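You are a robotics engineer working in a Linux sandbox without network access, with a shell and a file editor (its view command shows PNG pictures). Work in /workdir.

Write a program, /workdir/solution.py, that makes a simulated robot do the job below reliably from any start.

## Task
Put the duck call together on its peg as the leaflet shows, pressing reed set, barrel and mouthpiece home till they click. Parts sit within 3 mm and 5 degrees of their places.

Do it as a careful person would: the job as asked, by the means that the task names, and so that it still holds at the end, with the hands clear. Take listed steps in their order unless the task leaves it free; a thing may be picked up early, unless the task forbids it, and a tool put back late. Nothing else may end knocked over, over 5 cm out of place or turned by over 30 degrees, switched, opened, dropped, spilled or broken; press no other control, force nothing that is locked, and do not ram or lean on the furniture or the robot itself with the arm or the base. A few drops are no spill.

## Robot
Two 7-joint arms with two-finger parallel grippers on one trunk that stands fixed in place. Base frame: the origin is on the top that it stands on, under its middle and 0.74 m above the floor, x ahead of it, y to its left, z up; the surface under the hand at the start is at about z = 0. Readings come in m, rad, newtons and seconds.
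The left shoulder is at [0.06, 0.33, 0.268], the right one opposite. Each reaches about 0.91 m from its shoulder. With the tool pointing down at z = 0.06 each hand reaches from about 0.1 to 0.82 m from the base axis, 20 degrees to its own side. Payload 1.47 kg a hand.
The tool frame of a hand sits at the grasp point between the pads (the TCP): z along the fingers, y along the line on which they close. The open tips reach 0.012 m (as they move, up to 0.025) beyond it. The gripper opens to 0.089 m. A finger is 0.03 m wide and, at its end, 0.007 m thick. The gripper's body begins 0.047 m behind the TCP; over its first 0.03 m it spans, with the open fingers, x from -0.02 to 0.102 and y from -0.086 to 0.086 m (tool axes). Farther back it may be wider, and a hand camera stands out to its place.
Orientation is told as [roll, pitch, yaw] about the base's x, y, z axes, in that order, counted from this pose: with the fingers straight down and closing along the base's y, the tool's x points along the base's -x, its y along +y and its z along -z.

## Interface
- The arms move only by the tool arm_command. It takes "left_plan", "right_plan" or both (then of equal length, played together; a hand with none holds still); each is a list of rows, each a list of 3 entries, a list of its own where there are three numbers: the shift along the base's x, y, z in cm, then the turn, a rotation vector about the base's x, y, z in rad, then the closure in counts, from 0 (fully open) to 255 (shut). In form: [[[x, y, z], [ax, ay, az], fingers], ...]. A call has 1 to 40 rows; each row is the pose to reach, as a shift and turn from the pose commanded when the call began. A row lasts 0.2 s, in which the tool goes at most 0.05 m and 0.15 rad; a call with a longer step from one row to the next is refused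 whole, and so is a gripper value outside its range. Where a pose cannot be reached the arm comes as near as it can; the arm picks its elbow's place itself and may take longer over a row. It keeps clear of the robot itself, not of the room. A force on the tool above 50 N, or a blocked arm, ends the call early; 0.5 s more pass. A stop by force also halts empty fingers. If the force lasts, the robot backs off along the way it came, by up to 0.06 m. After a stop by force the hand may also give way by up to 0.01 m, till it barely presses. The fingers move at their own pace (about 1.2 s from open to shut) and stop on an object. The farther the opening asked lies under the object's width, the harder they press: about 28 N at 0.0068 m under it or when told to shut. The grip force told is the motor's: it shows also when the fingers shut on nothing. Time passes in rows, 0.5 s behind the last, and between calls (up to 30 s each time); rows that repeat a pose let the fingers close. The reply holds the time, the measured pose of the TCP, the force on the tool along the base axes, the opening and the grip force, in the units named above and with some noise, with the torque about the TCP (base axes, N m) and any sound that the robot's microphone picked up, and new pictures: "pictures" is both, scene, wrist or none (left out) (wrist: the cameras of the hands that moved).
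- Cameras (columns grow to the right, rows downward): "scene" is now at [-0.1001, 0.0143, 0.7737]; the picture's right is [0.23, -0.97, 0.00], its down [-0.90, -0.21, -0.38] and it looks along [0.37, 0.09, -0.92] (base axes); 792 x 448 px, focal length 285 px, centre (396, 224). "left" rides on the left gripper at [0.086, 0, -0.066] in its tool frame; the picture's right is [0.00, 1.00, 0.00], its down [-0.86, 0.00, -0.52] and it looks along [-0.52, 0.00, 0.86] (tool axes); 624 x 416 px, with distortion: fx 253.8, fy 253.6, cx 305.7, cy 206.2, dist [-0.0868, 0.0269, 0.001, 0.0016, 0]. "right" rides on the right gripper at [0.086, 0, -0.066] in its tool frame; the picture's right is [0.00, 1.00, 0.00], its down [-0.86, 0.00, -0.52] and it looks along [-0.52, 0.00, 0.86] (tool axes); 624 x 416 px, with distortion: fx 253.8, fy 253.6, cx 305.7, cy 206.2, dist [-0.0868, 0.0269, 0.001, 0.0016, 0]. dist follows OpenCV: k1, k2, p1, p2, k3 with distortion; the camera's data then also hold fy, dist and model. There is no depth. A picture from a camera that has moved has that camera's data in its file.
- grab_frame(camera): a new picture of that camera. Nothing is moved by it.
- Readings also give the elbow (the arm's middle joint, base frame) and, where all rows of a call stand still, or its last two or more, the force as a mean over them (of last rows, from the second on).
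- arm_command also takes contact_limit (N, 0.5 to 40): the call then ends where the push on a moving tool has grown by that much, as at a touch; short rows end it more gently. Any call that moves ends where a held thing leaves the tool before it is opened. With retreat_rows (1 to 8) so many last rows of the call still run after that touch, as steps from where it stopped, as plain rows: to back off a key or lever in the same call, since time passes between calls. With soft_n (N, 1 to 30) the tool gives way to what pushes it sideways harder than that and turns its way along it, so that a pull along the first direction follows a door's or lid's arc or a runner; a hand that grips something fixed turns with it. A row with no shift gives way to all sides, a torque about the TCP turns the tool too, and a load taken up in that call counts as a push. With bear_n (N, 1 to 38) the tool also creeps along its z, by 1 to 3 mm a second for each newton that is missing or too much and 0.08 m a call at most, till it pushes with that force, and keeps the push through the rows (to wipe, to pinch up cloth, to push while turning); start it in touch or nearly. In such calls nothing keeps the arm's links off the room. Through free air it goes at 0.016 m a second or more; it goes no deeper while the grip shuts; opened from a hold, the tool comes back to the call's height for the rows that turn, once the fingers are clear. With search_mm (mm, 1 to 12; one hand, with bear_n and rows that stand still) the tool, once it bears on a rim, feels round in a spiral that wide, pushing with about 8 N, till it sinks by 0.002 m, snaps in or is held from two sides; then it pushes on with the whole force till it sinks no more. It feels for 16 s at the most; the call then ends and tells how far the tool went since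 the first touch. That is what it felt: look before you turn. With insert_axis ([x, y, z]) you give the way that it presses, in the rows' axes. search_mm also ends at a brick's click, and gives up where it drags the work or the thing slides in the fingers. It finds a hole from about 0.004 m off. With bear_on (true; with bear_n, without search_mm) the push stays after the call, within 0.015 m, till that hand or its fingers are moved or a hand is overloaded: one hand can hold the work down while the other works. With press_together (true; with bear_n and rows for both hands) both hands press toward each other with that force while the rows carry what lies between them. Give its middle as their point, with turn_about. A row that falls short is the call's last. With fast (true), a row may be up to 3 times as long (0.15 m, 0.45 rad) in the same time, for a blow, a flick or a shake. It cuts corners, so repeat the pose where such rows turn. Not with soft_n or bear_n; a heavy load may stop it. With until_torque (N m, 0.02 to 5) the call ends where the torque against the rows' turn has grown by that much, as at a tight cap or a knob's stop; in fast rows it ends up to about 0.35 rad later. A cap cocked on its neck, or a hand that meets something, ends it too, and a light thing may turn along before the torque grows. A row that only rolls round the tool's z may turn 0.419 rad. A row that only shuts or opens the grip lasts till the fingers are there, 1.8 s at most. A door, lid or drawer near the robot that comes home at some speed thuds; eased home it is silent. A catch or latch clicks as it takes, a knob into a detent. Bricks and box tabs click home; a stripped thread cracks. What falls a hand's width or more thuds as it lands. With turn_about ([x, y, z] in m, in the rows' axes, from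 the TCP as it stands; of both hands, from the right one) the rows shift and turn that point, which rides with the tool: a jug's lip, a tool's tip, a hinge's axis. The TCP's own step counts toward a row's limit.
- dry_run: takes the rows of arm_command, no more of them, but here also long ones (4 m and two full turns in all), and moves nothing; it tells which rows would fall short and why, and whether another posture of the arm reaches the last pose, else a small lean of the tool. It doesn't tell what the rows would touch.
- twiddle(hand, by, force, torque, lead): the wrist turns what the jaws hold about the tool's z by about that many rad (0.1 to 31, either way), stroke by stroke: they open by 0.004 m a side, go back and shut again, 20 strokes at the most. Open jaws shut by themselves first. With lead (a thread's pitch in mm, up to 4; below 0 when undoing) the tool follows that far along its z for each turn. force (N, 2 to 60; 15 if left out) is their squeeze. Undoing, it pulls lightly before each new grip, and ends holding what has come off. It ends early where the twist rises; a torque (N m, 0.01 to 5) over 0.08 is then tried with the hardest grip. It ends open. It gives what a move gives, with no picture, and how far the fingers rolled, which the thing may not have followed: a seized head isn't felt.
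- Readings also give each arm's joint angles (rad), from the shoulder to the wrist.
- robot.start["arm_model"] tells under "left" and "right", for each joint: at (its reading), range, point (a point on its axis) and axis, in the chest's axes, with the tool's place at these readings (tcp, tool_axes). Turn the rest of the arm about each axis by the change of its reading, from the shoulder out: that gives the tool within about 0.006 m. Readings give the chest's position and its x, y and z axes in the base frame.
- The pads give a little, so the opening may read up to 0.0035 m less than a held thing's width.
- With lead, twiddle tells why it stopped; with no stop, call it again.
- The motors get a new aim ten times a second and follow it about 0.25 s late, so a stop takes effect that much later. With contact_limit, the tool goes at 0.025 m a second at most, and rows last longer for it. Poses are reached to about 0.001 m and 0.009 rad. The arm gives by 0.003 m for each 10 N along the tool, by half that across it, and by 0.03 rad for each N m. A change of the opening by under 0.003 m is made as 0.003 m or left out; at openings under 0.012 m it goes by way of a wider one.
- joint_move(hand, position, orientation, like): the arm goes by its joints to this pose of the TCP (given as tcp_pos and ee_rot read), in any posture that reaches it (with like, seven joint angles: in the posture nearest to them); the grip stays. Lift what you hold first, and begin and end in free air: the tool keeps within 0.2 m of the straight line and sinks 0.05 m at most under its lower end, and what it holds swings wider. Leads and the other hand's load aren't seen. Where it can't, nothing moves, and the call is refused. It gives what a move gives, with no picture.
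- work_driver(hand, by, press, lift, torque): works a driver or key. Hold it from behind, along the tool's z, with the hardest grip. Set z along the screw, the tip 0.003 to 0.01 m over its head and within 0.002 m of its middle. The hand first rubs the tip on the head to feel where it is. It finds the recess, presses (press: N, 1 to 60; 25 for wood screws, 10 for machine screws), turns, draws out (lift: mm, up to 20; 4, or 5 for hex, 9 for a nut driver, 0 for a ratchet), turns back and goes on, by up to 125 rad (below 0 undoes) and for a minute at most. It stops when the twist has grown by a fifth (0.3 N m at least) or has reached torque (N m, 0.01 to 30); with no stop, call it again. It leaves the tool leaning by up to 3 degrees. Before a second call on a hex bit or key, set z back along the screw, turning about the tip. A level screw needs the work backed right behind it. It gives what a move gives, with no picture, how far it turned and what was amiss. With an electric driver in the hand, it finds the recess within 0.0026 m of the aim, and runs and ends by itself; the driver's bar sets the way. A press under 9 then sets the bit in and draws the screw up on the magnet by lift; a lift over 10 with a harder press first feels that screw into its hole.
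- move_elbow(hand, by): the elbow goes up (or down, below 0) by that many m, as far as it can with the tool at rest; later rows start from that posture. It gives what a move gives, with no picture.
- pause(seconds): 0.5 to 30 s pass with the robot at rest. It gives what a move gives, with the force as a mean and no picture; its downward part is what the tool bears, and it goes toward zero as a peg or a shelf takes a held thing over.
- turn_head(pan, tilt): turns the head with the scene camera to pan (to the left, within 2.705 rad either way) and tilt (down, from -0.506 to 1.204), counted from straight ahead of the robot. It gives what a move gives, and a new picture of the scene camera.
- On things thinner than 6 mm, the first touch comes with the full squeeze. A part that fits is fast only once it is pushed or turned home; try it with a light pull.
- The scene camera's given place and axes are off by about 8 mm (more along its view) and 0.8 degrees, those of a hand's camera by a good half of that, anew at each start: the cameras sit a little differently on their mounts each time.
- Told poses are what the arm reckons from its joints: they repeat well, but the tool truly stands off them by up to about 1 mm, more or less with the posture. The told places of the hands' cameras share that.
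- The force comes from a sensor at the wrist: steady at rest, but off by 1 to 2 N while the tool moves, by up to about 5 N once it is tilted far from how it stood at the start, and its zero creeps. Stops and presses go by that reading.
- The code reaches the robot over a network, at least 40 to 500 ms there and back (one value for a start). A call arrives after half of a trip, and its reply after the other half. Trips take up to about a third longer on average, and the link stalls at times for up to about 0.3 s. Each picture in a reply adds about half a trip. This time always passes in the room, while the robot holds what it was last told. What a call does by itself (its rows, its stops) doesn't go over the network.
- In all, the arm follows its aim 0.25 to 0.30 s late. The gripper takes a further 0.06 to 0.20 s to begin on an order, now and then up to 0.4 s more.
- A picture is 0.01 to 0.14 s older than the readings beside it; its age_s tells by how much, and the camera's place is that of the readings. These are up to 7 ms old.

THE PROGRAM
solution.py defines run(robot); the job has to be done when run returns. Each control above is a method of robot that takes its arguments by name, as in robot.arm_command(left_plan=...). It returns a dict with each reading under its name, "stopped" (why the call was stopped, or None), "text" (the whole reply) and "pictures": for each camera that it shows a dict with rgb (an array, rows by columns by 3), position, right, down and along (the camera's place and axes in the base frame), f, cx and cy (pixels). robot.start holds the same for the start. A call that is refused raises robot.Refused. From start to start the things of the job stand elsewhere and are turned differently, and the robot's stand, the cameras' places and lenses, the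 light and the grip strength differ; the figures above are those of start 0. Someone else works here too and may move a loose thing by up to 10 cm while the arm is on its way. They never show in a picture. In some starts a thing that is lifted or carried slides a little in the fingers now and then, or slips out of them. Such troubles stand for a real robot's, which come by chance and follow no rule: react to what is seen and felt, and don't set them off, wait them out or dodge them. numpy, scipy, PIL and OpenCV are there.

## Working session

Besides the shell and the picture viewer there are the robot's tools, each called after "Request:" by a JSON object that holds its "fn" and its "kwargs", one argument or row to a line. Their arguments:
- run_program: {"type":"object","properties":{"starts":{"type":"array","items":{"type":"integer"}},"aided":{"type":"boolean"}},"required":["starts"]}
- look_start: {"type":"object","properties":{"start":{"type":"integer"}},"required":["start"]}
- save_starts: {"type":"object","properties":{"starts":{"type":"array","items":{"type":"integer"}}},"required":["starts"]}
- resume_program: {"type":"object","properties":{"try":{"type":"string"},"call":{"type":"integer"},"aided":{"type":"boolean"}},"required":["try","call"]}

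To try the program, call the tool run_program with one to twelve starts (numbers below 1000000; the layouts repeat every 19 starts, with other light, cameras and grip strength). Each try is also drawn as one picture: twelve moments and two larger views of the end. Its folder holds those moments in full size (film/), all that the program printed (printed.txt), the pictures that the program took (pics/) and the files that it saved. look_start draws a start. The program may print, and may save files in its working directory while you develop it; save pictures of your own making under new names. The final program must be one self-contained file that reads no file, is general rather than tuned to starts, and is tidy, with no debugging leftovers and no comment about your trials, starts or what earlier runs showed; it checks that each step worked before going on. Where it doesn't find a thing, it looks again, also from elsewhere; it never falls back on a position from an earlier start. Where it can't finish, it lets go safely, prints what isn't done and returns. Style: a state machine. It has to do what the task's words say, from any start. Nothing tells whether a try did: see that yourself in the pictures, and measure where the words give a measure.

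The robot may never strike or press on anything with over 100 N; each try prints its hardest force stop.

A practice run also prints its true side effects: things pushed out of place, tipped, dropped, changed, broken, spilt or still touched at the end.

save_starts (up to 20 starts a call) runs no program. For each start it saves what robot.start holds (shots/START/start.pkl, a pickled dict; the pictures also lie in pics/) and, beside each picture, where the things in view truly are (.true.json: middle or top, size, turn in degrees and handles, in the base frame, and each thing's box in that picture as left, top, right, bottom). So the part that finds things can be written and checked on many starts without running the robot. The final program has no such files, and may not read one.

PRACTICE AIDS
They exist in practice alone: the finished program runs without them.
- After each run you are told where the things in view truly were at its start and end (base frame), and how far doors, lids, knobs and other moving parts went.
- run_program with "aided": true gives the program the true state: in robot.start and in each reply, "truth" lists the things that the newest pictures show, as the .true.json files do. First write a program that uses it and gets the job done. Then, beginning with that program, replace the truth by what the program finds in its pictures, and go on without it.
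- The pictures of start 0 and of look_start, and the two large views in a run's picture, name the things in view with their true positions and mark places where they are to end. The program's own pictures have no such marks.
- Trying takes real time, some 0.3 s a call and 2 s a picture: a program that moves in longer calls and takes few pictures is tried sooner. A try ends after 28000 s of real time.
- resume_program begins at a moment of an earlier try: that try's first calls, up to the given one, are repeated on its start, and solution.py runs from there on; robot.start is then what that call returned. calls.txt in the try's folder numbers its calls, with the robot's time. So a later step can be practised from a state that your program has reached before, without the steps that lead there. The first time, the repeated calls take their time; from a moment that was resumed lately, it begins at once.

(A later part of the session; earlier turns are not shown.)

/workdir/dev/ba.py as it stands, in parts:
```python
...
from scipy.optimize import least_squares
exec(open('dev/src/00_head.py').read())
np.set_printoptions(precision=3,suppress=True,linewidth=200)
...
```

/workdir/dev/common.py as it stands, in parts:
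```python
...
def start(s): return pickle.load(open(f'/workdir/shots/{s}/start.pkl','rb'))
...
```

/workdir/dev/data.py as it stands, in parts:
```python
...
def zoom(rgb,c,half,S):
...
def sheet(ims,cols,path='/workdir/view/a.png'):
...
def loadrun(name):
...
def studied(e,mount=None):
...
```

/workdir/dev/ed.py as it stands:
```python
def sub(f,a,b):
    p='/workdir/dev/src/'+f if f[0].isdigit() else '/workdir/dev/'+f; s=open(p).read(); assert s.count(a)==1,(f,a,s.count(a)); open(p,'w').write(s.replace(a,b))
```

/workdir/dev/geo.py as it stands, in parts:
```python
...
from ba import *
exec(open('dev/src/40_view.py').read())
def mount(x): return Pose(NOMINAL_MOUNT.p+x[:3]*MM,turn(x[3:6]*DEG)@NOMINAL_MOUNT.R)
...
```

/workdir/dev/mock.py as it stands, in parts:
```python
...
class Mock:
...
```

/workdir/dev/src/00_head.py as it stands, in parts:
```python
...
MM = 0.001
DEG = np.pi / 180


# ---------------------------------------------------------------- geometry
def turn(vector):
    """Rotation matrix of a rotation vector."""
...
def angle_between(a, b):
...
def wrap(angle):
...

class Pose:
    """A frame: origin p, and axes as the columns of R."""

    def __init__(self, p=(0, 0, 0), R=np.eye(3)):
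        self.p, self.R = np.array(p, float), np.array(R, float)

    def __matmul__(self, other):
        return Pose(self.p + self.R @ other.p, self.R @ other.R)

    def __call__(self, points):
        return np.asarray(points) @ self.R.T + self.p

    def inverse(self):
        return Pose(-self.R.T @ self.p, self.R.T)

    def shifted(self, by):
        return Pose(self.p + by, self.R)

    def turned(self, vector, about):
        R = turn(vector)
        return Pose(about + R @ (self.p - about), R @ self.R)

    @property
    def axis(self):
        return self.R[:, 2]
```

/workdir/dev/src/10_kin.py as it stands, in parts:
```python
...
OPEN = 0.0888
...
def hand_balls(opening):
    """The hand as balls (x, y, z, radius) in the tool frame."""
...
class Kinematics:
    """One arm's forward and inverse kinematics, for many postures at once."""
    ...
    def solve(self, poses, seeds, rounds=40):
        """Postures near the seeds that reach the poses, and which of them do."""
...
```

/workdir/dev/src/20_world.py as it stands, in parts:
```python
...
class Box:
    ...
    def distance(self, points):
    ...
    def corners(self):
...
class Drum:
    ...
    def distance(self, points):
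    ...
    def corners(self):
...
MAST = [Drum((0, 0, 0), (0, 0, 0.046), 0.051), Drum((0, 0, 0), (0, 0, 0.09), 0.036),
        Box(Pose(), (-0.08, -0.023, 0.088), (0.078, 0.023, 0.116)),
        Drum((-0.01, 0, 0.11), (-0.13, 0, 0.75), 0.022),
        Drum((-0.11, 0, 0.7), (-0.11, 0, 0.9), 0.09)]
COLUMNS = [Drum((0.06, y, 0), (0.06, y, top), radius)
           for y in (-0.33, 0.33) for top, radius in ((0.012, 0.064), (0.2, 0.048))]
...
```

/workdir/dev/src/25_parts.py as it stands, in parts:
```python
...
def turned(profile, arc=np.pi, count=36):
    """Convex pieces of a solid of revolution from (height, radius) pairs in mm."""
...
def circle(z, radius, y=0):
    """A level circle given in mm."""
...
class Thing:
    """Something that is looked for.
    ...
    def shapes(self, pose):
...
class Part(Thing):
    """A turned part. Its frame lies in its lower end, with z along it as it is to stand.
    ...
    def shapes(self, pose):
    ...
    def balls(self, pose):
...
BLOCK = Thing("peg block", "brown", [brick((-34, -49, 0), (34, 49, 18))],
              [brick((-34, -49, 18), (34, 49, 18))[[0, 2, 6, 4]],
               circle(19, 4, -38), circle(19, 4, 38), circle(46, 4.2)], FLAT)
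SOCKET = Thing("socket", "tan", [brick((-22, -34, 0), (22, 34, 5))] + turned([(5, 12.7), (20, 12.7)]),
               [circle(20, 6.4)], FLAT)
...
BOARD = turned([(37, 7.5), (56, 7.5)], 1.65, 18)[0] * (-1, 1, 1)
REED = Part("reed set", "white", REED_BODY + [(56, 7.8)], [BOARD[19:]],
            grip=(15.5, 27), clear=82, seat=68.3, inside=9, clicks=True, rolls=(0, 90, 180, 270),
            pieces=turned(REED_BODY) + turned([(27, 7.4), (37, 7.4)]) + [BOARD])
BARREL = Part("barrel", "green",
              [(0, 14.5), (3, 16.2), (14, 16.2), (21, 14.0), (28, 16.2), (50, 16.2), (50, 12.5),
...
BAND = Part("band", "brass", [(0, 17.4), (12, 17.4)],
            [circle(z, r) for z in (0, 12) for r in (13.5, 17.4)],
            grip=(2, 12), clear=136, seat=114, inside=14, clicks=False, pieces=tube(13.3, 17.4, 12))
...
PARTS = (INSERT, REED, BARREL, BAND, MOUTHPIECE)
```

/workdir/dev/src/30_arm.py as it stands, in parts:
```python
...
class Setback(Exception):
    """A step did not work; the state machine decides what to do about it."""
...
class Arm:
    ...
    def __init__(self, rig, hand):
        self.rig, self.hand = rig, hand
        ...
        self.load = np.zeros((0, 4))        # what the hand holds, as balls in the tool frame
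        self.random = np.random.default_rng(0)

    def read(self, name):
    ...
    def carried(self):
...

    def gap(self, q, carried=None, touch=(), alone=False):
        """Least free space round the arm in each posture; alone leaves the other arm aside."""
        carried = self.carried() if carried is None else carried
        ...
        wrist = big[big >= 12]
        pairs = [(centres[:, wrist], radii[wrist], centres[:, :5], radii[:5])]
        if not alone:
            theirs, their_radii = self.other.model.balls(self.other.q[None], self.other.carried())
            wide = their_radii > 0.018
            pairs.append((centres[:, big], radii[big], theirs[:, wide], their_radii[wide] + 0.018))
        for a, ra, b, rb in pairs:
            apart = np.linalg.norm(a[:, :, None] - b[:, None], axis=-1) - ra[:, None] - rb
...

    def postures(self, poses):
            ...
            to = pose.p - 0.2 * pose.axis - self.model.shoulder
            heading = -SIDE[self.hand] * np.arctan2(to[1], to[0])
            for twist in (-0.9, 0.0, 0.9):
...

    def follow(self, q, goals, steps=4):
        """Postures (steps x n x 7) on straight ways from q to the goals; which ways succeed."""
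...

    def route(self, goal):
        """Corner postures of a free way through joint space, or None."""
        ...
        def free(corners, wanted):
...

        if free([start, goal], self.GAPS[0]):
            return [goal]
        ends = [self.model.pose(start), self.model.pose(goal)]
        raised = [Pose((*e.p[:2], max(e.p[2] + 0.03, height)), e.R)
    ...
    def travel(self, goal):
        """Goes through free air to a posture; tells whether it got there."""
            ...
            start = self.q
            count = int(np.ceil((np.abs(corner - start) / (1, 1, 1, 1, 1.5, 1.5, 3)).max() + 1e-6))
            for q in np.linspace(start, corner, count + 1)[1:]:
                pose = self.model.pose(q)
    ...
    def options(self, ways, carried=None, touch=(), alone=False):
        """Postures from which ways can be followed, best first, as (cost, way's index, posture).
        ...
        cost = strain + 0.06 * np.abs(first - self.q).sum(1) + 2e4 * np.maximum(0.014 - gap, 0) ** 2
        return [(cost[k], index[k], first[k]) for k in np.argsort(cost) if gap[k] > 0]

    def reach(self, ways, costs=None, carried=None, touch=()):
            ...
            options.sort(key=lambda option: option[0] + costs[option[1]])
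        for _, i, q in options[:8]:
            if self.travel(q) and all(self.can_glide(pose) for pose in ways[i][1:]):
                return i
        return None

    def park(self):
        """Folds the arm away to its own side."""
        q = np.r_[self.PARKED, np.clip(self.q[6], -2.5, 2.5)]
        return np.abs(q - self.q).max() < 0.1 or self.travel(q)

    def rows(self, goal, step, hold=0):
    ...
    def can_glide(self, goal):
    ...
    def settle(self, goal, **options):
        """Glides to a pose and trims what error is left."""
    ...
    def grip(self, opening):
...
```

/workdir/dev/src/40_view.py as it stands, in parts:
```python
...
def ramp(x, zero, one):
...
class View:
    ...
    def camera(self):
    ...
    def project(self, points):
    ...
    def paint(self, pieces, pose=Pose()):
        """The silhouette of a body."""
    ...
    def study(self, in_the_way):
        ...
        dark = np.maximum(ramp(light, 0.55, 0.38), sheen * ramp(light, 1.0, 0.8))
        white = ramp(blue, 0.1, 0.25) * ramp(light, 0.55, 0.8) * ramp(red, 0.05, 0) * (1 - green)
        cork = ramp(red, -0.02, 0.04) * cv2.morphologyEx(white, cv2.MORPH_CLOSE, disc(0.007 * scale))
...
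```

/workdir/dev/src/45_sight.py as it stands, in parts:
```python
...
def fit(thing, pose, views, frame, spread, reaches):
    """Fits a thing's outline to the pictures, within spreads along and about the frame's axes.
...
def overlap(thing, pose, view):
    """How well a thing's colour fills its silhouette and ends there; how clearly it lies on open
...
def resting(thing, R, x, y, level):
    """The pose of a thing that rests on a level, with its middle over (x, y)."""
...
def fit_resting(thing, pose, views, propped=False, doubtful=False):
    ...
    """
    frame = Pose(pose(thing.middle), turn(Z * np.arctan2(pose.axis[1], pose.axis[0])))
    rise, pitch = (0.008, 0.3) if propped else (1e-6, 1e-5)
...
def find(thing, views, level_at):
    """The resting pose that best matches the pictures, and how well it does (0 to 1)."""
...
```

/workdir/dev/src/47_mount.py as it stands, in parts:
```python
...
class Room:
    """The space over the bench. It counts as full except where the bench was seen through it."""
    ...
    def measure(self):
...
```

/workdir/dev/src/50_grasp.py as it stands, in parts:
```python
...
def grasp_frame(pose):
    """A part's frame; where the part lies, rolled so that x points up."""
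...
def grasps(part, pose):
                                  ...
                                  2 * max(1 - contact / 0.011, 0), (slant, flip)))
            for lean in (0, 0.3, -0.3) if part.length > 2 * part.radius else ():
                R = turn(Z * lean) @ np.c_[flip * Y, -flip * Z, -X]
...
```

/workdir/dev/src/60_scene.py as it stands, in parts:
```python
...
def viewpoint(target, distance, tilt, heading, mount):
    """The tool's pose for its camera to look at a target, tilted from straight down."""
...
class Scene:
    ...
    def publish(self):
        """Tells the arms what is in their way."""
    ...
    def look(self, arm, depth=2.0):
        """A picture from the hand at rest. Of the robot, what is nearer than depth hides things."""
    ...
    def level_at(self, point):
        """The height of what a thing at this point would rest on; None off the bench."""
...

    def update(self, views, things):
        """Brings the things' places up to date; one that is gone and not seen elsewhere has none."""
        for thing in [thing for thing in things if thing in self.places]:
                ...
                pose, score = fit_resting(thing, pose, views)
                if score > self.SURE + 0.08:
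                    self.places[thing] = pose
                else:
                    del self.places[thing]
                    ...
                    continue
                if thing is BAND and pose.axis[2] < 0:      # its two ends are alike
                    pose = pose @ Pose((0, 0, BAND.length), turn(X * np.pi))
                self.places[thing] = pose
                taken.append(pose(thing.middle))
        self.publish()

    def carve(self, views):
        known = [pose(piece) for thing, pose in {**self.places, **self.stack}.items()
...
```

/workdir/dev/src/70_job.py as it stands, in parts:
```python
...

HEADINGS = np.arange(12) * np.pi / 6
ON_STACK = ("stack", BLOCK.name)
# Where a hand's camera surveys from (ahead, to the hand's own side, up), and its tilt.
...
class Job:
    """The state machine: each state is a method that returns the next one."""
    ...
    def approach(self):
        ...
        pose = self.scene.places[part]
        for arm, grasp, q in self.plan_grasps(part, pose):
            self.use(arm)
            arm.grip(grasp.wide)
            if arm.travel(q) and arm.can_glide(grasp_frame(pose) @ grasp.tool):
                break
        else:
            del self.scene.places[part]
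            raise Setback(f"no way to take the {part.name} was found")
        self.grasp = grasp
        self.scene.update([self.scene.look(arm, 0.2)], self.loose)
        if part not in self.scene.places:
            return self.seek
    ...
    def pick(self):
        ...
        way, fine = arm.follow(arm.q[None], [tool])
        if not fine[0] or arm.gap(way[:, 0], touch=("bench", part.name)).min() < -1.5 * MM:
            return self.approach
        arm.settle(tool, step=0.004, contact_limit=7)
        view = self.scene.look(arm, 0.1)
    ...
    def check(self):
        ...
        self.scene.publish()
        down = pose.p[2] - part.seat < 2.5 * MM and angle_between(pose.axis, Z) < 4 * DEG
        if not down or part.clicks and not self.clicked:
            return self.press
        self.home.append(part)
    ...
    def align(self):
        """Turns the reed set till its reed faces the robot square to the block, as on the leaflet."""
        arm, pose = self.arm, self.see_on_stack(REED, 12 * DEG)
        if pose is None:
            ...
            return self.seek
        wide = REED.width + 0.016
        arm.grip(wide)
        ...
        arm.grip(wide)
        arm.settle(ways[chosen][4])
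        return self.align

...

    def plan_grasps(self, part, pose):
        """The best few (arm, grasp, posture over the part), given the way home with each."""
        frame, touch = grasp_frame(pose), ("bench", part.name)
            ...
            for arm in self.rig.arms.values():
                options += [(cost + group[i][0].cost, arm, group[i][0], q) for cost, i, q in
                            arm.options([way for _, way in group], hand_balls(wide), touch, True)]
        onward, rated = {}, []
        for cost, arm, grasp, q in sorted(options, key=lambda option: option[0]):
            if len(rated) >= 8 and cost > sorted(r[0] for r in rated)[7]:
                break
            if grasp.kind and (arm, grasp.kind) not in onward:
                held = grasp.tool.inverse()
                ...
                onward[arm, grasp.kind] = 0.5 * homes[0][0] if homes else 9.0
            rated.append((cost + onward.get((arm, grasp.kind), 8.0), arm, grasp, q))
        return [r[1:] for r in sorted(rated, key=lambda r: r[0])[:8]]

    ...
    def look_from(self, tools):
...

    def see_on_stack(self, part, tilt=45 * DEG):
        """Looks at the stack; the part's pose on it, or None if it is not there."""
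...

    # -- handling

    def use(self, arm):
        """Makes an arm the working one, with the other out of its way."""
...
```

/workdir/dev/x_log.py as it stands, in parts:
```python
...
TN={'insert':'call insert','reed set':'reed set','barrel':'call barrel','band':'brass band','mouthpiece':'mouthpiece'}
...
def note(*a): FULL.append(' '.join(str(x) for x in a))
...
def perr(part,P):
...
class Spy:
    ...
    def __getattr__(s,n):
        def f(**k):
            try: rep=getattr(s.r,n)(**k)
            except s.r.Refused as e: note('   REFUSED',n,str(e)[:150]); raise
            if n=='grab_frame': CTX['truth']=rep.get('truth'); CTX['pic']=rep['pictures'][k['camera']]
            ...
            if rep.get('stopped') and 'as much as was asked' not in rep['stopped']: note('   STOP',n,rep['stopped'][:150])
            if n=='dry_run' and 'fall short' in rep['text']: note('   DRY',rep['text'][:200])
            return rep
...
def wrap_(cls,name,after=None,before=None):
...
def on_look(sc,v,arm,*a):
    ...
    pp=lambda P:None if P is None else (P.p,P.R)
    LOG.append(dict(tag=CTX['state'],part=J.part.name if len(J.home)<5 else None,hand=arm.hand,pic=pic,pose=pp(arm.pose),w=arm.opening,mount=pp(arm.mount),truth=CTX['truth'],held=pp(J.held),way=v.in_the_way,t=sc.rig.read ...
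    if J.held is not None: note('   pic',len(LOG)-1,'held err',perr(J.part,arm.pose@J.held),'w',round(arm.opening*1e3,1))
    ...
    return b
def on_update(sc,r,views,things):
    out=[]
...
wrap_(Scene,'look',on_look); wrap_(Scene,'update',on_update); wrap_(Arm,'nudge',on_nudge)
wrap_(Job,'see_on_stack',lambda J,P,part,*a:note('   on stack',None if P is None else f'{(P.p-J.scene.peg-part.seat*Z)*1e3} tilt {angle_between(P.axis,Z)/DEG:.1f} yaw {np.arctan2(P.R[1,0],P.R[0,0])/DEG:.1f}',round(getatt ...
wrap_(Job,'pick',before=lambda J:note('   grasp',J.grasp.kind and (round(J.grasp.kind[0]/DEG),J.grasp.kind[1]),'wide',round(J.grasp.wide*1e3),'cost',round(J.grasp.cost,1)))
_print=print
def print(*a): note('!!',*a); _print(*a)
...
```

```bash
cd /workdir/dev && cat > t22.py <<'EOF'
from data import *
import re,common
O=pickle.load(open(glob.glob('/workdir/runs/023*/probe.pkl')[0],'rb')); K=Kinematics(common.start(3),'right'); shown=0
for o in O:
    if o[3] is None: print(o); continue
    phi,lean,yaw,z,q,pts,R,t=o
    if shown<1: print(t[:900]); shown+=1
    m=re.search(r'\(row (\d+): ([^;]*);',t)
    if not m: print(phi,lean,yaw,z,'free'); continue
    k=int(m[1])-1
    for p in pts[:k+1]: q=K.solve([Pose(p,R)],[q])[0][0]
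    c,r=K.balls(q[None],hand_balls(OPEN)); G=np.array([s.distance(c[0])-r for s in MAST+COLUMNS[2:4]]); G[:,:4]=1; s,b=np.unravel_index(G.argmin(),G.shape)
    print(phi,lean,yaw,z,'r',round(np.hypot(*pts[k][:2]),3),m[2][-14:],'gap',round(G.min()*1e3),'shape',s,'ball',b,c[0,b].round(3),r[b])
EOF
python3 t22.py
```

```text
right hand would fall short: row 21, 22, 23, 24, 25, 26, 27, 28, 29, 30, 31, 32, 33, 34, 35, 36, 37, 38, 39 (row 21: the arm would meet the robot's body; short by 0.005 m and 0.0 rad; no clear posture reaches the last pose from here)
0 0 0 0.03 r 0.119 e robot's body gap -31 shape 2 ball 16 [ 0.036 -0.01   0.098] 0.021
0 0 0 0.08 r 0.107 e robot's body gap -1 shape 3 ball 17 [0.024 0.01  0.148] 0.021
0 0 0 0.14 r 0.089 e robot's body gap -8 shape 3 ball 17 [0.006 0.01  0.208] 0.021
0 0 0 0.22 r 0.071 e robot's body gap -11 shape 3 ball 17 [-0.012  0.01   0.288] 0.021
0 0 90 0.03 r 0.113 e robot's body gap -33 shape 2 ball 57 [ 0.049 -0.     0.1  ] 0.021
0 0 90 0.08 r 0.089 e robot's body gap -21 shape 2 ball 54 [ 0.037 -0.     0.101] 0.008
0 0 90 0.14 r 0.071 e robot's body gap -11 shape 3 ball 56 [ 0.006 -0.     0.188] 0.019
0 0 90 0.22 r 0.052 e robot's body gap -14 shape 3 ball 56 [-0.012 -0.     0.268] 0.019
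0 0 180 0.03 r 0.064 e robot's body gap -31 shape 2 ball 58 [ 0.065 -0.02   0.125] 0.04
0 0 180 0.08 r 0.052 e robot's body gap -11 shape 3 ball 21 [ 0.002 -0.     0.24 ] 0.025
0 0 180 0.14 r 0.034 e robot's body gap -18 shape 3 ball 21 [-0.016 -0.     0.3  ] 0.025
0 0 180 0.22 r 0.016 e robot's body gap -21 shape 3 ball 21 [-0.034 -0.     0.38 ] 0.025
0 45 0 0.03 r 0.046 e robot's body gap -4 shape 2 ball 58 [0.114 0.02  0.097] 0.04
0 45 0 0.08 r 0.01 e robot's body gap -18 shape 3 ball 17 [-0.001  0.01   0.187] 0.021
0 45 0 0.14 free
0 45 0 0.22 free
0 45 180 0.03 r 0.046 e robot's body gap -4 shape 2 ball 39 [0.114 0.02  0.097] 0.04
0 45 180 0.08 free
0 45 180 0.14 free
0 45 180 0.22 free
0 80 0 0.03 r 0.04 e robot's body gap -4 shape 2 ball 17 [0.093 0.01  0.124] 0.021
0 80 0 0.08 free
0 80 0 0.14 free
0 80 0 0.22 free
-45 0 0 0.03 r 0.125 e robot's body gap -21 shape 2 ball 17 [ 0.037 -0.023  0.098] 0.021
-45 0 0 0.08 r 0.113 e robot's body gap -1 shape 3 ball 16 [ 0.014 -0.028  0.148] 0.021
-45 0 0 0.14 r 0.095 e robot's body gap -10 shape 3 ball 16 [ 0.001 -0.015  0.208] 0.021
-45 0 0 0.22 r 0.01 e robot's body gap -16 shape 3 ball 39 [-0.007 -0.021  0.315] 0.04
-45 0 90 0.03 r 0.113 e robot's body gap -9 shape 2 ball 57 [ 0.034 -0.035  0.1  ] 0.021
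-45 0 90 0.08 r 0.089 e robot's body gap -7 shape 2 ball 44 [ 0.037 -0.02   0.097] 0.0045
-45 0 90 0.14 r 0.077 e robot's body gap -7 shape 3 ball 56 [ 0.009 -0.009  0.188] 0.019
-45 0 90 0.22 r 0.046 e robot's body gap -12 shape 3 ball 56 [-0.013  0.013  0.268] 0.019
-45 0 180 0.03 r 0.064 e robot's body gap -28 shape 2 ball 39 [ 0.06  -0.032  0.125] 0.04
-45 0 180 0.08 r 0.058 e robot's body gap -13 shape 2 ball 25 [0.067 0.001 0.097] 0.0045
-45 0 180 0.14 r 0.046 e robot's body gap -5 shape 3 ball 21 [-0.003  0.003  0.3  ] 0.025
-45 0 180 0.22 free
-45 45 0 0.03 r 0.04 e robot's body gap -3 shape 3 ball 16 [ 0.014 -0.028  0.137] 0.021
-45 45 0 0.08 r 0.016 e robot's body gap -22 shape 2 ball 55 [0.063 0.009 0.102] 0.008
-45 45 0 0.14 free
-45 45 0 0.22 free
-45 45 180 0.03 r 0.04 e robot's body gap -1 shape 0 ball 22 [0.052 0.016 0.033] 0.0045
-45 45 180 0.08 free
-45 45 180 0.14 free
-45 45 180 0.22 free
-45 80 0 0.03 r 0.04 e robot's body gap 1 shape 0 ball 30 [-0.013 -0.055  0.04 ] 0.0045
-45 80 0 0.08 r 0.064 e robot's body gap -7 shape 2 ball 49 [ 0.072 -0.004  0.09 ] 0.0045
-45 80 0 0.14 free
-45 80 0 0.22 r 0.071 e robot's body gap 60 shape 3 ball 30 [ 0.009 -0.076  0.23 ] 0.0045
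-90 0 0 0.03 r 0.2 e robot's body gap 61 shape 1 ball 17 [ 0.009 -0.117  0.097] 0.021
-90 0 0 0.08 r 0.2  the shoulder) gap 76 shape 3 ball 17 [-0.047 -0.117  0.191] 0.021
-90 0 0 0.14 r 0.105 e robot's body gap -15 shape 3 ball 16 [-0.01  -0.022  0.208] 0.021
-90 0 0 0.22 r 0.045 e robot's body gap -9 shape 3 ball 39 [-0.02  -0.045  0.315] 0.04
(-90, 0, 90, None)
(-90, 0, 180, None)
(-90, 45, 0, None)
(-90, 45, 180, None)
(-90, 80, 0, None)
45 0 0 0.03 r 0.125 e robot's body gap -21 shape 2 ball 16 [0.037 0.023 0.098] 0.021
45 0 0 0.08 r 0.113 e robot's body gap -1 shape 3 ball 17 [0.014 0.028 0.148] 0.021
45 0 0 0.14 r 0.095 e robot's body gap -10 shape 3 ball 17 [0.001 0.015 0.208] 0.021
45 0 0 0.22 r 0.01 e robot's body gap -16 shape 3 ball 58 [-0.007  0.021  0.315] 0.04
45 0 90 0.03 r 0.113 e robot's body gap -10 shape 2 ball 57 [0.034 0.034 0.1  ] 0.021
45 0 90 0.08 r 0.095 e robot's body gap -7 shape 2 ball 56 [0.022 0.021 0.128] 0.019
45 0 90 0.14 r 0.077 e robot's body gap -7 shape 3 ball 56 [0.009 0.009 0.188] 0.019
45 0 90 0.22 r 0.046 e robot's body gap -12 shape 3 ball 56 [-0.013 -0.013  0.268] 0.019
45 0 180 0.03 r 0.064 e robot's body gap -28 shape 2 ball 58 [0.06  0.031 0.125] 0.04
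45 0 180 0.08 r 0.058 e robot's body gap -13 shape 2 ball 44 [ 0.067 -0.001  0.097] 0.0045
45 0 180 0.14 r 0.046 e robot's body gap -5 shape 3 ball 21 [-0.003 -0.003  0.3  ] 0.025
45 0 180 0.22 free
(45, 45, 0, None)
(45, 45, 180, None)
(45, 80, 0, None)
```

```bash
cd /workdir/dev && cat > t23.py <<'EOF'
from data import *
ims=[]
for run,i in (('022_start2',19),('022_start4',23),('022_start4',24),('022_start4',25),('022_start3',19)):
    e=loadrun(run)['log'][i]; v=studied(e); c=v.project(Pose(*e['stack']['reed set'])(REED.middle))
    r,g,b=cv2.split(v.tone); red, blue = r - g - 0.06 * (1 - g), b - g + 0.3 * (1 - g)
    for im in (v.rgb,np.dstack([v.colours['white']*255]*3),np.dstack([(red+0.2)*640]*3),np.dstack([(blue+0.1)*400]*3),np.dstack([g*150]*3)):
        ims.append(zoom(im,c,60,2)[0])
sheet(ims,5)
EOF
python3 t23.py; grep update ../runs/022_start4/full.txt | grep barr | cut -c1-100 | tail -12
```

```text
   update inse [  81. -106.   31.] z1.0 d[-0.1 -0.4 -0.5] 0deg | reed [164.  38.   8.] z-0.0 d[ 0.5 
   update peg  [199.4 -90.7   9. ] z1.0  | sock [260.8  40.2  10. ] z1.0  | inse [  81. -106.   31.]
   update inse [  81. -104.   31.] z1.0 d[-0.7 -0.3 -0.5] 0deg | reed [163.  38.   8.] z-0.0 d[-0.5 
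   update barr [295. -63.  16.] z0.0 d[-0.1 -0.3  0.2] 1deg | mout [204. 126.  14.] z1.0 d[-0.7  0.6
   update barr [263. -84.  16.] z0.0 d[-0.6  1.   0.2] 1deg | band [ 249. -317.    6.] z1.0 d[-0.5  
   update barr [264. -85.  16.] z0.0 d[-0.2  0.   0.2] 0deg | band [ 249. -320.    6.] z1.0 d[-0.3 -
   update barr [ 78. -16.  16.] z0.0 d[-1.8 -0.1  0.2] 179deg | band [ 248. -318.    6.] z1.0 d[-1.2
   update barr [ 78. -16.  16.] z-0.0 d[-1.9 -0.2  0.2] 179deg | band [ 248. -318.    6.] z1.0 d[-1.
   update barr [ 78. -16.  16.] z0.0 d[-1.9 -0.1  0.2] 179deg | band [ 248. -317.    6.] z1.0 d[-1.2
```

View /workdir/view/a.png

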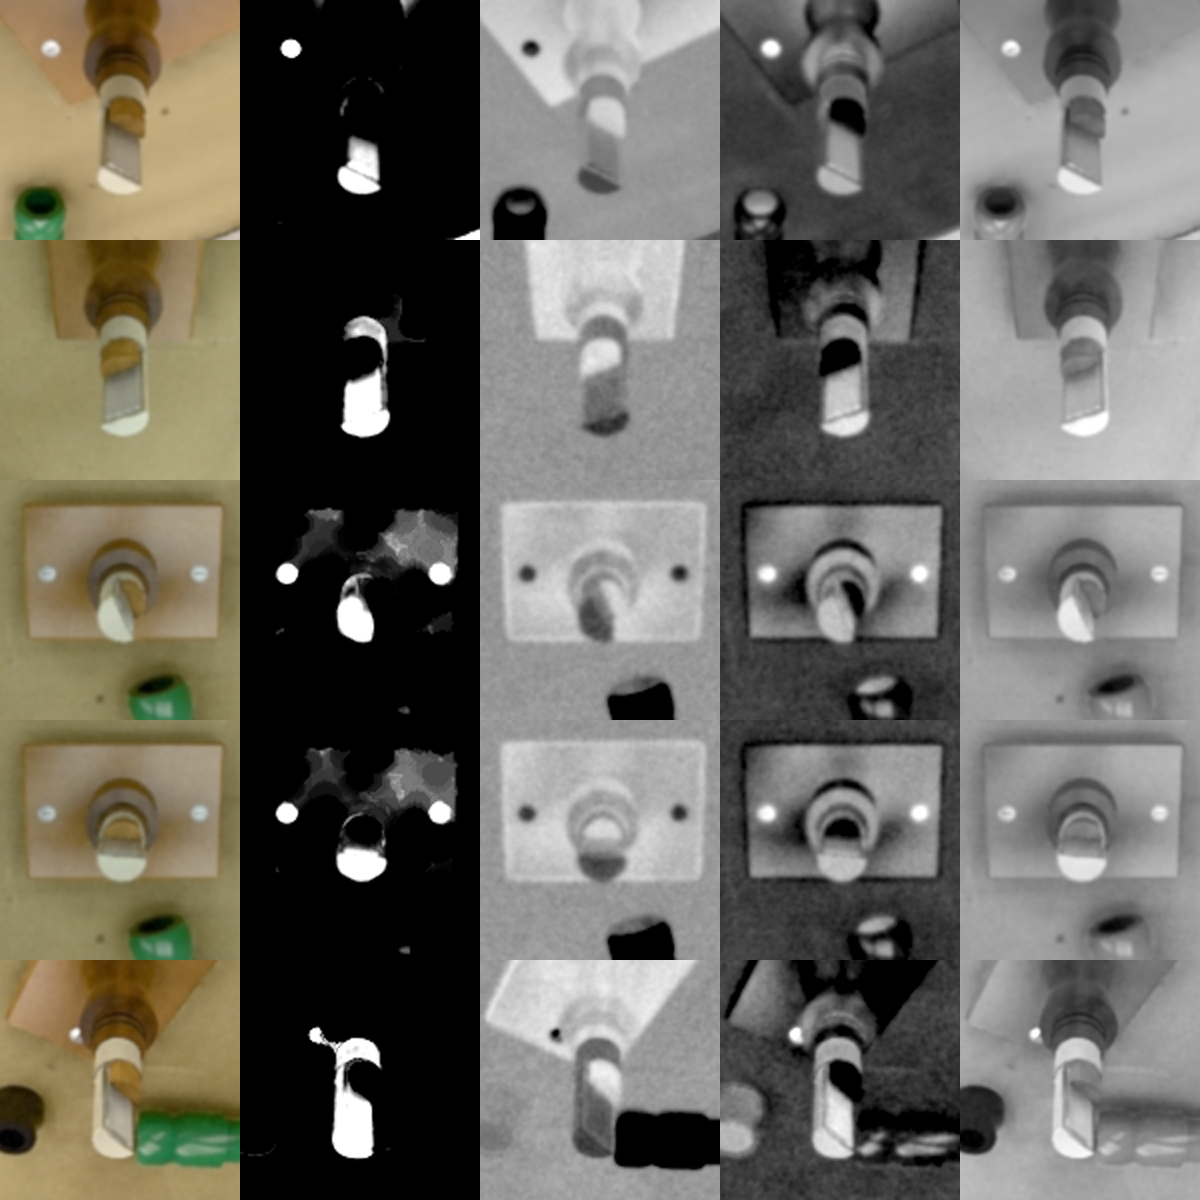

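```bash
cd /workdir/dev && python3 - <<'EOF'
from ed import sub
# colours
sub('40_view.py','ramp(light, 0.55, 0.8) * ramp(red, 0.05, 0)','ramp(light, 0.42, 0.62) * ramp(red, 0.05, 0)')
sub('25_parts.py','''BARREL = Part(''','''REED_HEAD = Thing("tone board", "white", [BOARD], REED.rims, [])
BARREL = Part(''')
# other arm parked, failure memory
sub('30_arm.py','''    def gap(self, q, carried=None, touch=(), alone=False):
        """Least free space round the arm in each posture; alone leaves the other arm aside."""''','''    def gap(self, q, carried=None, touch=(), alone=False):
        """Least free space round the arm in each posture; alone takes the other arm as parked."""''')
sub('30_arm.py','''        pairs = [(centres[:, wrist], radii[wrist], centres[:, :5], radii[:5])]
        if not alone:
            theirs, their_radii = self.other.model.balls(self.other.q[None], self.other.carried())
            wide = their_radii > 0.018
            pairs.append((centres[:, big], radii[big], theirs[:, wide], their_radii[wide] + 0.018))
''','''        their_q = self.other.parked() if alone else self.other.q
        theirs, their_radii = self.other.model.balls(their_q[None], self.other.carried())
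        wide = their_radii > 0.018
        pairs = [(centres[:, wrist], radii[wrist], centres[:, :5], radii[:5]),
                 (centres[:, big], radii[big], theirs[:, wide], their_radii[wide] + 0.018)]
''')
sub('30_arm.py','''    def park(self):
        """Folds the arm away to its own side."""
        q = np.r_[self.PARKED, np.clip(self.q[6], -2.5, 2.5)]
        return np.abs(q - self.q).max() < 0.1 or self.travel(q)
''','''    def parked(self):
        return np.r_[self.PARKED, np.clip(self.q[6], -2.5, 2.5)]

    def park(self):
        """Folds the arm away to its own side."""
        return np.abs(self.parked() - self.q).max() < 0.1 or self.travel(self.parked())
''')
sub('30_arm.py','''        self.random = np.random.default_rng(0)
''','''        self.failed = []                    # postures that turned out to be of no use
        self.random = np.random.default_rng(0)
''')
sub('30_arm.py','''    def follow(self, q''','''    def distrust(self, q):
        """The number of failed postures that are much like a posture."""
        return sum(np.abs(q - failed)[:6].max() < 0.35 for failed in self.failed)

    def follow(self, q''')
sub('30_arm.py','''        return [(cost[k], index[k], first[k]) for k in np.argsort(cost) if gap[k] > 0]
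''','''        cost += [1.5 * self.distrust(q) for q in first]
        return [(cost[k], index[k], first[k]) for k in np.argsort(cost) if gap[k] > 0]

    def begin(self, q, way):
        """Travels to a way's start in a posture, and tells whether the way is open from there."""
        if self.travel(q) and all(self.can_glide(pose) for pose in way[1:]):
            return True
        self.failed.append(q)
        return False
''')
sub('30_arm.py','''        for _, i, q in options[:8]:
            if self.travel(q) and all(self.can_glide(pose) for pose in ways[i][1:]):
                return i
''','''        distrust = [self.distrust(q) for _, _, q in options[:20]]
        for before, (_, i, q) in zip(distrust, options):
            if self.distrust(q) == before and self.begin(q, ways[i]):
                return i
''')
# straight, slow carrying
sub('30_arm.py','''        if free([start, goal], self.GAPS[0]):
            return [goal]
''','''        for way in self.low_ways(goal) if len(self.load) else ():
            if free([start, *way], 0.015):
                return way
        if free([start, goal], self.GAPS[0]):
            return [goal]
''')
sub('30_arm.py','''    def route(self, goal):''','''    def low_ways(self, goal):
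        """Ways on which the load goes straight toward its goal and rises late, the lowest first."""
        shares = np.linspace(0, 1, 13)[1:, None]
        seeds = self.q + shares * (goal - self.q)
        tools, load = [self.model.pose(q) for q in seeds], self.load[:, :3].mean(0)
        a, b = self.model.pose(self.q)(load), tools[-1](load)
        for rise_from, lift in ((0.5, 0.0), (0.25, 0.0), (0.0, 0.0), (0.0, 0.04)):
            points = a + shares * (b - a)
            points[:, 2:] = (a[2] + (b - a)[2] * ramp(shares, rise_from, rise_from + 0.35)
                             + lift * np.sin(np.pi * shares))
            q, reached = self.model.solve([tool.shifted(point - tool(load))
                                           for tool, point in zip(tools, points)], seeds)
            if reached.all() and np.abs(np.diff([self.q, *q], axis=0))[:, :6].max() < 0.6:
                yield list(q)

    def route(self, goal):''')
sub('30_arm.py','''            count = int(np.ceil((np.abs(corner - start) / (1, 1, 1, 1, 1.5, 1.5, 3)).max() + 1e-6))
''','''            stride = np.array((1, 1, 1, 1, 1.5, 1.5, 3)) * (0.2 if len(self.load) else 1)
            count = int((np.abs(corner - start) / stride).max()) + 1
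''')
sub('70_job.py','''        for arm, grasp, q in self.plan_grasps(part, pose):
            self.use(arm)
            arm.grip(grasp.wide)
            if arm.travel(q) and arm.can_glide(grasp_frame(pose) @ grasp.tool):
                break
        else:
            del self.scene.places[part]
            raise Setback(f"no way to take the {part.name} was found")
        self.grasp = grasp
''','''        plan = self.plan_grasp(part, pose)
        if plan is None:
            del self.scene.places[part]
            raise Setback(f"no way to take the {part.name} was found")
        arm, self.grasp, q, way = plan
        self.use(arm)
        arm.grip(self.grasp.wide)
        if not arm.begin(q, way):
            return self.approach
''')
sub('70_job.py',"self.scene.update([self.scene.look(arm, 0.2)], self.loose)\n        if part not in","self.scene.update([self.scene.look(arm, 0.2)], self.loose, closely=part)\n        if part not in")
sub('70_job.py','''.min() < -1.5 * MM:
            return self.approach''','''.min() < -1.5 * MM:
            arm.failed.append(arm.q)
            return self.approach''')
sub('70_job.py','''    def plan_grasps(self, part, pose):
        """The best few (arm, grasp, posture over the part), given the way home with each."""''','''    def plan_grasp(self, part, pose):
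        """The best (arm, grasp, posture over the part, way down), given the way home with it."""''')
sub('70_job.py','''                options += [(cost + group[i][0].cost, arm, group[i][0], q) for cost, i, q in
                            arm.options([way for _, way in group], hand_balls(wide), touch, True)]
        onward, rated = {}, []
        for cost, arm, grasp, q in sorted(options, key=lambda option: option[0]):
            if len(rated) >= 8 and cost > sorted(r[0] for r in rated)[7]:
                break
''','''                options += [(cost + group[i][0].cost, arm, *group[i], q) for cost, i, q in
                            arm.options([way for _, way in group], hand_balls(wide), touch, True)]
        onward, best = {}, (np.inf, None)
        for cost, arm, grasp, way, q in sorted(options, key=lambda option: option[0]):
            if cost > best[0]:
                break
''')
sub('70_job.py','''            rated.append((cost + onward.get((arm, grasp.kind), 8.0), arm, grasp, q))
        return [r[1:] for r in sorted(rated, key=lambda r: r[0])[:8]]''','''            cost += onward.get((arm, grasp.kind), 8.0)
            best = (cost, (arm, grasp, q, way)) if cost < best[0] else best
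        return best[1]''')
sub('60_scene.py','''    def update(self, views, things):
        """Brings the things' places up to date; one that is gone and not seen elsewhere has none."""''','''    def update(self, views, things, closely=None):
        """Brings the things' places up to date; one that is gone and not seen elsewhere has none.

        Of the thing to be looked at closely, it is also asked anew which way round it rests.
        """''')
sub('60_scene.py','''                if score > self.SURE + 0.08:
                    self.places[thing] = pose
''','''                if thing is closely:
                    other = find(thing, views, lambda p: self.level_at(p)
                                 if np.linalg.norm((p - pose(thing.middle))[:2]) < 0.05 else None)
                    pose, score = other if other[1] > score + 0.02 else (pose, score)
                if score > self.SURE + 0.08:
                    self.place(thing, pose)
''')
sub('60_scene.py','''                if thing is BAND and pose.axis[2] < 0:      # its two ends are alike
                    pose = pose @ Pose((0, 0, BAND.length), turn(X * np.pi))
                self.places[thing] = pose
''','''                self.place(thing, pose)
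''')
sub('60_scene.py','''    def update(self''','''    def place(self, thing, pose):
        if thing is BAND and pose.axis[2] < 0:      # its two ends are alike
            pose = pose @ Pose((0, 0, BAND.length), turn(X * np.pi))
        self.places[thing] = pose

    def update(self''')
# looking at the stack
s=open('src/70_job.py').read(); a=s.index('    def see_on_stack'); b=s.index('    # -- handling')
s=s[:a]+'''    def view_of_top(self, part, tilt, headings):
        """A close picture of a part's place on the stack."""
        arm, top = self.arm, self.scene.peg + (part.seat + part.length) * Z
        arm.grip(OPEN)
        self.look_from([viewpoint(top, 0.15, tilt, heading, arm.mount) for heading in headings])
        return self.scene.look(arm, 0.0)

    def see_on_stack(self, part):
        """The part's pose on the stack, or None. Unless plainly home, it is seen from more sides."""
        views, headings = [], HEADINGS
        while len(views) < 3:
            views.append(self.view_of_top(part, 45 * DEG, headings))
            pose, score = self.scene.fit_on_stack(part, views)
            if score > 0.5 and self.is_down(part, pose):
                break
            along = views[-1].camera.axis
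            headings = headings[np.abs(wrap(headings - np.arctan2(along[1], along[0]))) > 0.8]
        return pose if score > 0.3 else None

    @staticmethod
    def is_down(part, pose):
        return pose.p[2] - part.seat < 2.5 * MM and angle_between(pose.axis, Z) < 4 * DEG

'''+s[b:]
a=s.index('        down = pose.p[2]'); b=s.index('            return self.press')
s=s[:a]+'        if not (self.clicked if part.clicks else self.is_down(part, pose)):\n'+s[b:]
a=s.index('        arm, pose = self.arm, self.see_on_stack(REED'); b=s.index('        wide = REED.width')
s=s[:a]+'''        arm, stack = self.arm, self.scene.stack
        facing = heading_of(stack[REED].R[:, 0])
        view = self.view_of_top(REED, 12 * DEG, facing + np.array((0, 0.25, -0.25, 0.5, -0.5)))
        pose, score = self.scene.fit_on_stack(REED, [view])
        self.turns += 1
        if score < 0.3:
            raise Setback("the reed set was not seen on the stack")
        stack[REED] = pose
        toward = self.scene.places[BLOCK].R[:, 0]
        error = wrap(heading_of(toward * -np.sign(toward[0])) - heading_of(pose.R[:, 0]))
        self.turned = abs(error) < 1.5 * DEG
        if self.turned or self.turns > 5:
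            return self.seek
        if abs(wrap(heading_of(pose.R[:, 0]) - facing)) > 0.5:      # it is measured from its round side
            return self.align
'''+s[b:]
s=s.replace('''        arm.settle(ways[chosen][4])
''','''        stack[REED] = pose.turned(Z * stroke, pose.p)
        arm.settle(ways[chosen][4])
''').replace('''            along = views[-1].camera.axis
            headings = headings[np.abs(wrap(headings - np.arctan2(along[1], along[0]))) > 0.8]''','''            headings = headings[np.abs(wrap(headings - heading_of(views[-1].camera.axis))) > 0.8]''')
open('src/70_job.py','w').write(s)
sub('00_head.py','''class Pose:''','''def heading_of(v):
    return np.arctan2(v[1], v[0])


class Pose:''')
sub('45_sight.py','np.arctan2(pose.axis[1], pose.axis[0])','heading_of(pose.axis)')
sub('30_arm.py','np.arctan2(to[1], to[0])','heading_of(to)')
sub('60_scene.py','''    def carve(self, views):''','''    def fit_on_stack(self, part, views):
        """The pose at or over its seat that best matches a part in the pictures, and how well."""
        shown, top = REED_HEAD if part is REED else part, part.seat + part.length
        taller = [np.maximum(pose(piece), (-1, -1, top)) for other, pose in self.stack.items()
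                  for piece in other.pieces if other is not part and pose(piece)[:, 2].max() > top]
        for view in views:
            view.hidden = view.robot | (view.paint(taller) > 0)

        def colour_match(pose):
            return np.mean([overlap(shown, pose, view)[0] for view in views])

        poses = [Pose(self.peg + (part.seat + rise) * Z, turn(Z * yaw))
                 for rise in np.arange(0, part.clear - part.seat + 0.002, 0.003)[:9]
                 for yaw in (HEADINGS if part is REED else (0,))]
        spread, reaches = (0.0007, 0.0007, 0.003, 0.02, 0.02, 0.3), np.array((2, 1, 1, 1)) * MM
        fits = [fit(shown, pose, views, Pose(pose.p), spread, reaches)
                for pose in sorted(poses, key=colour_match)[-6:]]
        return max(((pose, colour_match(pose) * (0.4 + 0.6 * support)) for pose, support in fits),
                   key=lambda f: f[1])

    def carve(self, views):''')
sub('70_job.py','HEADINGS = np.arange(12) * np.pi / 6\n','')
sub('00_head.py','DEG = np.pi / 180\n','DEG = np.pi / 180\nHEADINGS = np.arange(12) * np.pi / 6\n')
sub('50_grasp.py','for lean in (0, 0.3, -0.3) if','for lean in (0, 0.3, -0.3, 0.6, -0.6, 0.9, -0.9) if')
s=open('x_log.py').read(); a=s.index("wrap_(Job,'see_on_stack'"); b=s.index("wrap_(Job,'pick'")
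s=s[:a]+'''wrap_(Scene,'fit_on_stack',lambda sc,r,part,*a:note('   on stack',f'{(r[0].p-sc.peg-part.seat*Z)*1e3} tilt {angle_between(r[0].axis,Z)/DEG:.1f} yaw {heading_of(r[0].R[:,0])/DEG:.1f}',round(r[1],2),perr(part,r[0]),[(t['centre'],t['yaw'],t['tilt']) for t in CTX['truth'] or [] if t['name']==TN[part.name]]))
'''+s[b:]
s=s.replace("note('   REFUSED',n,str(e)[:150])","note('   REFUSED',n,str(e)[:150],k.get('hand'),np.round(k.get('like',0),2).tolist())").replace("note('   DRY',rep['text'][:200])","note('   DRY',rep['text'][:130],np.round(CTX['job'].arm.q,2).tolist())").replace("held=pp(J.held),","held=pp(J.held),q={h:a.q for h,a in sc.rig.arms.items()},").replace("def on_update(sc,r,views,things):","def on_update(sc,r,views,things,*a):")
open('x_log.py','w').write(s)
EOF
cat >> data.py <<'EOF'
ALL={p.name:p for p in PARTS+(BLOCK,SOCKET)}
def job_at(run,i,D=None):
    import mock,types
    D=D or loadrun(run); e=D['log'][i]; S=types.SimpleNamespace(**globals())
    J=Job(mock.Mock(int(run.split('start')[1])%19,S)); sc=J.scene
    sc.room.full=np.unpackbits(D['full'])[:len(sc.room.full)]>0; sc.room.measure()
    sc.places={ALL[k]:Pose(*p) for k,p in e['places'].items()}; sc.stack={ALL[k]:Pose(*p) for k,p in e['stack'].items()}; sc.publish()
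    J.home=[p for p in PARTS[:PARTS.index(ALL[e['part']])]]
    for h,a in J.rig.arms.items(): J.rig.reading=J.rig.robot.set(h,e['q'][h] if 'q' in e else a.parked())
    return J
EOF
cat > t24.py <<'EOF'
from data import *
import types
for run in ('021_start1','022_start2','022_start3','022_start4'):
    D=loadrun(run); J=job_at(run,12,D)
    for i,e in enumerate(D['log']):
        if e['tag'] not in('check','align'): continue
        part=REED if e['tag']=='align' else ALL[e['part']]; J.scene.stack={ALL[k]:Pose(*p) for k,p in e['stack'].items()}
        P,s=J.scene.fit_on_stack(part,[studied(e)]); t=[t for t in e['truth'] if t['name']==TN[part.name]][0]
        print(run,i,e['tag'],part.name[:4],round(s,2),((P(part.middle)-t['centre'])*1e3).round(1),'tilt %.1f'%(angle_between(P.axis,Z)/DEG),'yawerr %.1f'%(wrap(heading_of(P.R[:,0])-(t['yaw']-90)*DEG)/DEG) if part is REED else '')
EOF
python3 t24.py
```

```text
021_start1 13 check inse 0.69 [-0.3 -1.  -2.5] tilt 1.6 
021_start1 17 check reed 0.59 [ 0.8 -0.3 -0.5] tilt 0.5 yawerr 0.4
021_start1 18 align reed 0.68 [0.5 0.1 0.1] tilt 0.6 yawerr 0.8
021_start1 19 align reed 0.66 [-0.3 -0.5  0.4] tilt 0.3 yawerr 1.6
021_start1 92 check barr 0.8 [ 0.4 -1.8  2. ] tilt 1.1 
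021_start1 93 check barr 0.78 [ 0.5 -0.5  0.5] tilt 0.3 
021_start1 97 check band 0.73 [-0.2 -0.4 -0.9] tilt 1.0 
021_start1 101 check mout 0.81 [ 0.1 -1.   1.1] tilt 1.3 
022_start2 14 check inse 0.69 [-1.   0.8 -0.6] tilt 0.4 
022_start2 19 check reed 0.54 [ 0.2  0.4 -0.5] tilt 0.4 yawerr 0.2
022_start3 14 check inse 0.75 [-1.  -1.2 -1.8] tilt 2.3 
022_start3 19 check reed 0.71 [ 0.1 -0.8  0.3] tilt 1.0 yawerr -2.4
022_start3 20 align reed 0.64 [-0.2 -1.  -0.4] tilt 0.4 yawerr -1.1
022_start3 21 align reed 0.57 [-0.1 -1.1 -0.2] tilt 0.5 yawerr 0.1
022_start3 29 check barr 0.78 [-1.5 -1.   1.7] tilt 1.0 
022_start3 30 check barr 0.78 [-1.4 -1.2  2.3] tilt 0.6 
022_start3 36 check band 0.81 [ 0.1 -0.  -0.4] tilt 0.8 
022_start3 41 check mout 0.88 [-0.9 -1.1  1.3] tilt 0.5 
022_start4 18 check inse 0.71 [ 0.   0.3 -0.4] tilt 0.6 
022_start4 23 check reed 0.67 [ 0.6 -0.9 -0.4] tilt 0.7 yawerr 1.5
022_start4 24 align reed 0.67 [ 0.5 -0.7  1.9] tilt 0.1 yawerr 1.7
022_start4 25 align reed 0.67 [ 0.3 -0.7  1.2] tilt 0.5 yawerr 0.2
022_start4 26 align reed 0.62 [ 0.5 -0.6  1.1] tilt 0.3 yawerr 18.1
022_start4 27 align reed 0.58 [-0.1 -0.4  0.4] tilt 0.6 yawerr -12.3
```

```bash
cd /workdir/dev && python3 - <<'EOF'
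from ed import sub
sub('70_job.py','''        if not (self.clicked if part.clicks else self.is_down(part, pose)):
''','''        if not (self.clicked and self.is_down(part, pose, 2) if part.clicks else self.is_down(part, pose)):
''')
sub('70_job.py','''    def is_down(part, pose):
        return pose.p[2] - part.seat < 2.5 * MM and angle_between(pose.axis, Z) < 4 * DEG''','''    def is_down(part, pose, leeway=1):
        return (pose.p[2] - part.seat < leeway * 2.5 * MM
                and angle_between(pose.axis, Z) < leeway * 4 * DEG)''')
EOF
cat > t25.py <<'EOF'
from data import *
import time
part=ALL[sys.argv[1]]; run=sys.argv[2]; D=loadrun(run); J=job_at(run,12,D); sc=J.scene; rng=np.random.default_rng(int(sys.argv[3]))
k=PARTS.index(part); J.home=list(PARTS[:k]); sc.stack={p:Pose(sc.peg+p.seat*Z) for p in J.home}
base={t:p for t,p in sc.places.items() if t in(BLOCK,SOCKET)}; res=[]
while len(res)<int(sys.argv[4]):
    x,y=rng.uniform(-0.02,0.46),rng.uniform(-0.4,0.42)
    P=resting(part,turn(Z*rng.uniform(0,7))@part.rests[int(sys.argv[5]) if len(sys.argv)>5 else 0],x,y,0); sc.places=dict(base); sc.publish()
    b=part.balls(P); d=min(min(s.distance(b[:,:3]).min() for s in MAST+COLUMNS),min(s.distance(b[:,:3]).min() for v in J.rig.obstacles.values() for s in v))-part.radius
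    if d<0 or d>0.05: continue
    sc.places[part]=P; sc.publish(); t0=time.time(); pl=J.plan_grasp(part,P)
    res.append((P,0 if pl is None else 1 if pl[1].kind is None else 2,d))
h=(sc.room.full.reshape(Room.SHAPE)).sum(2); im=cv2.resize(np.dstack([np.uint8(255-h*6)]*3),None,fx=10,fy=10,interpolation=cv2.INTER_NEAREST)
px=lambda p:(int((p[1]+0.905)*1000),int((p[0]+0.305)*1000))
for s in MAST[:3]+COLUMNS+[q for t,p in base.items() for q in t.shapes(p)]: cv2.polylines(im,[cv2.convexHull(np.int32([px(c) for c in s.corners()]))],True,(0,0,0))
for P,r,d in res:
    c=((255,0,0),(255,160,0),(0,160,0))[r]; cv2.line(im,px(P.p),px(P((0,0,part.length))),c,3); cv2.circle(im,px(P.p),5,c,-1)
cv2.imwrite(f'/workdir/view/b_{part.name[:4]}.png',im[220:820,450:1400,::-1]); print(part.name,np.bincount([r[1] for r in res]))
EOF
export OMP_NUM_THREADS=1 OPENBLAS_NUM_THREADS=1; (time python3 t25.py barrel 022_start4 0 130) 2>&1 | grep -v '^$' & python3 t25.py "reed set" 022_start3 1 130; wait; python3 -c "
import cv2,numpy as np
cv2.imwrite('/workdir/view/a.png',np.vstack([cv2.imread(f'/workdir/view/b_{n}.png') for n in ('barr','reed')]))"
```

```text
reed set [14 31 85]
barrel [ 8 29 93]
real	2m40.682s
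user	2m40.354s
sys	0m0.095s
```

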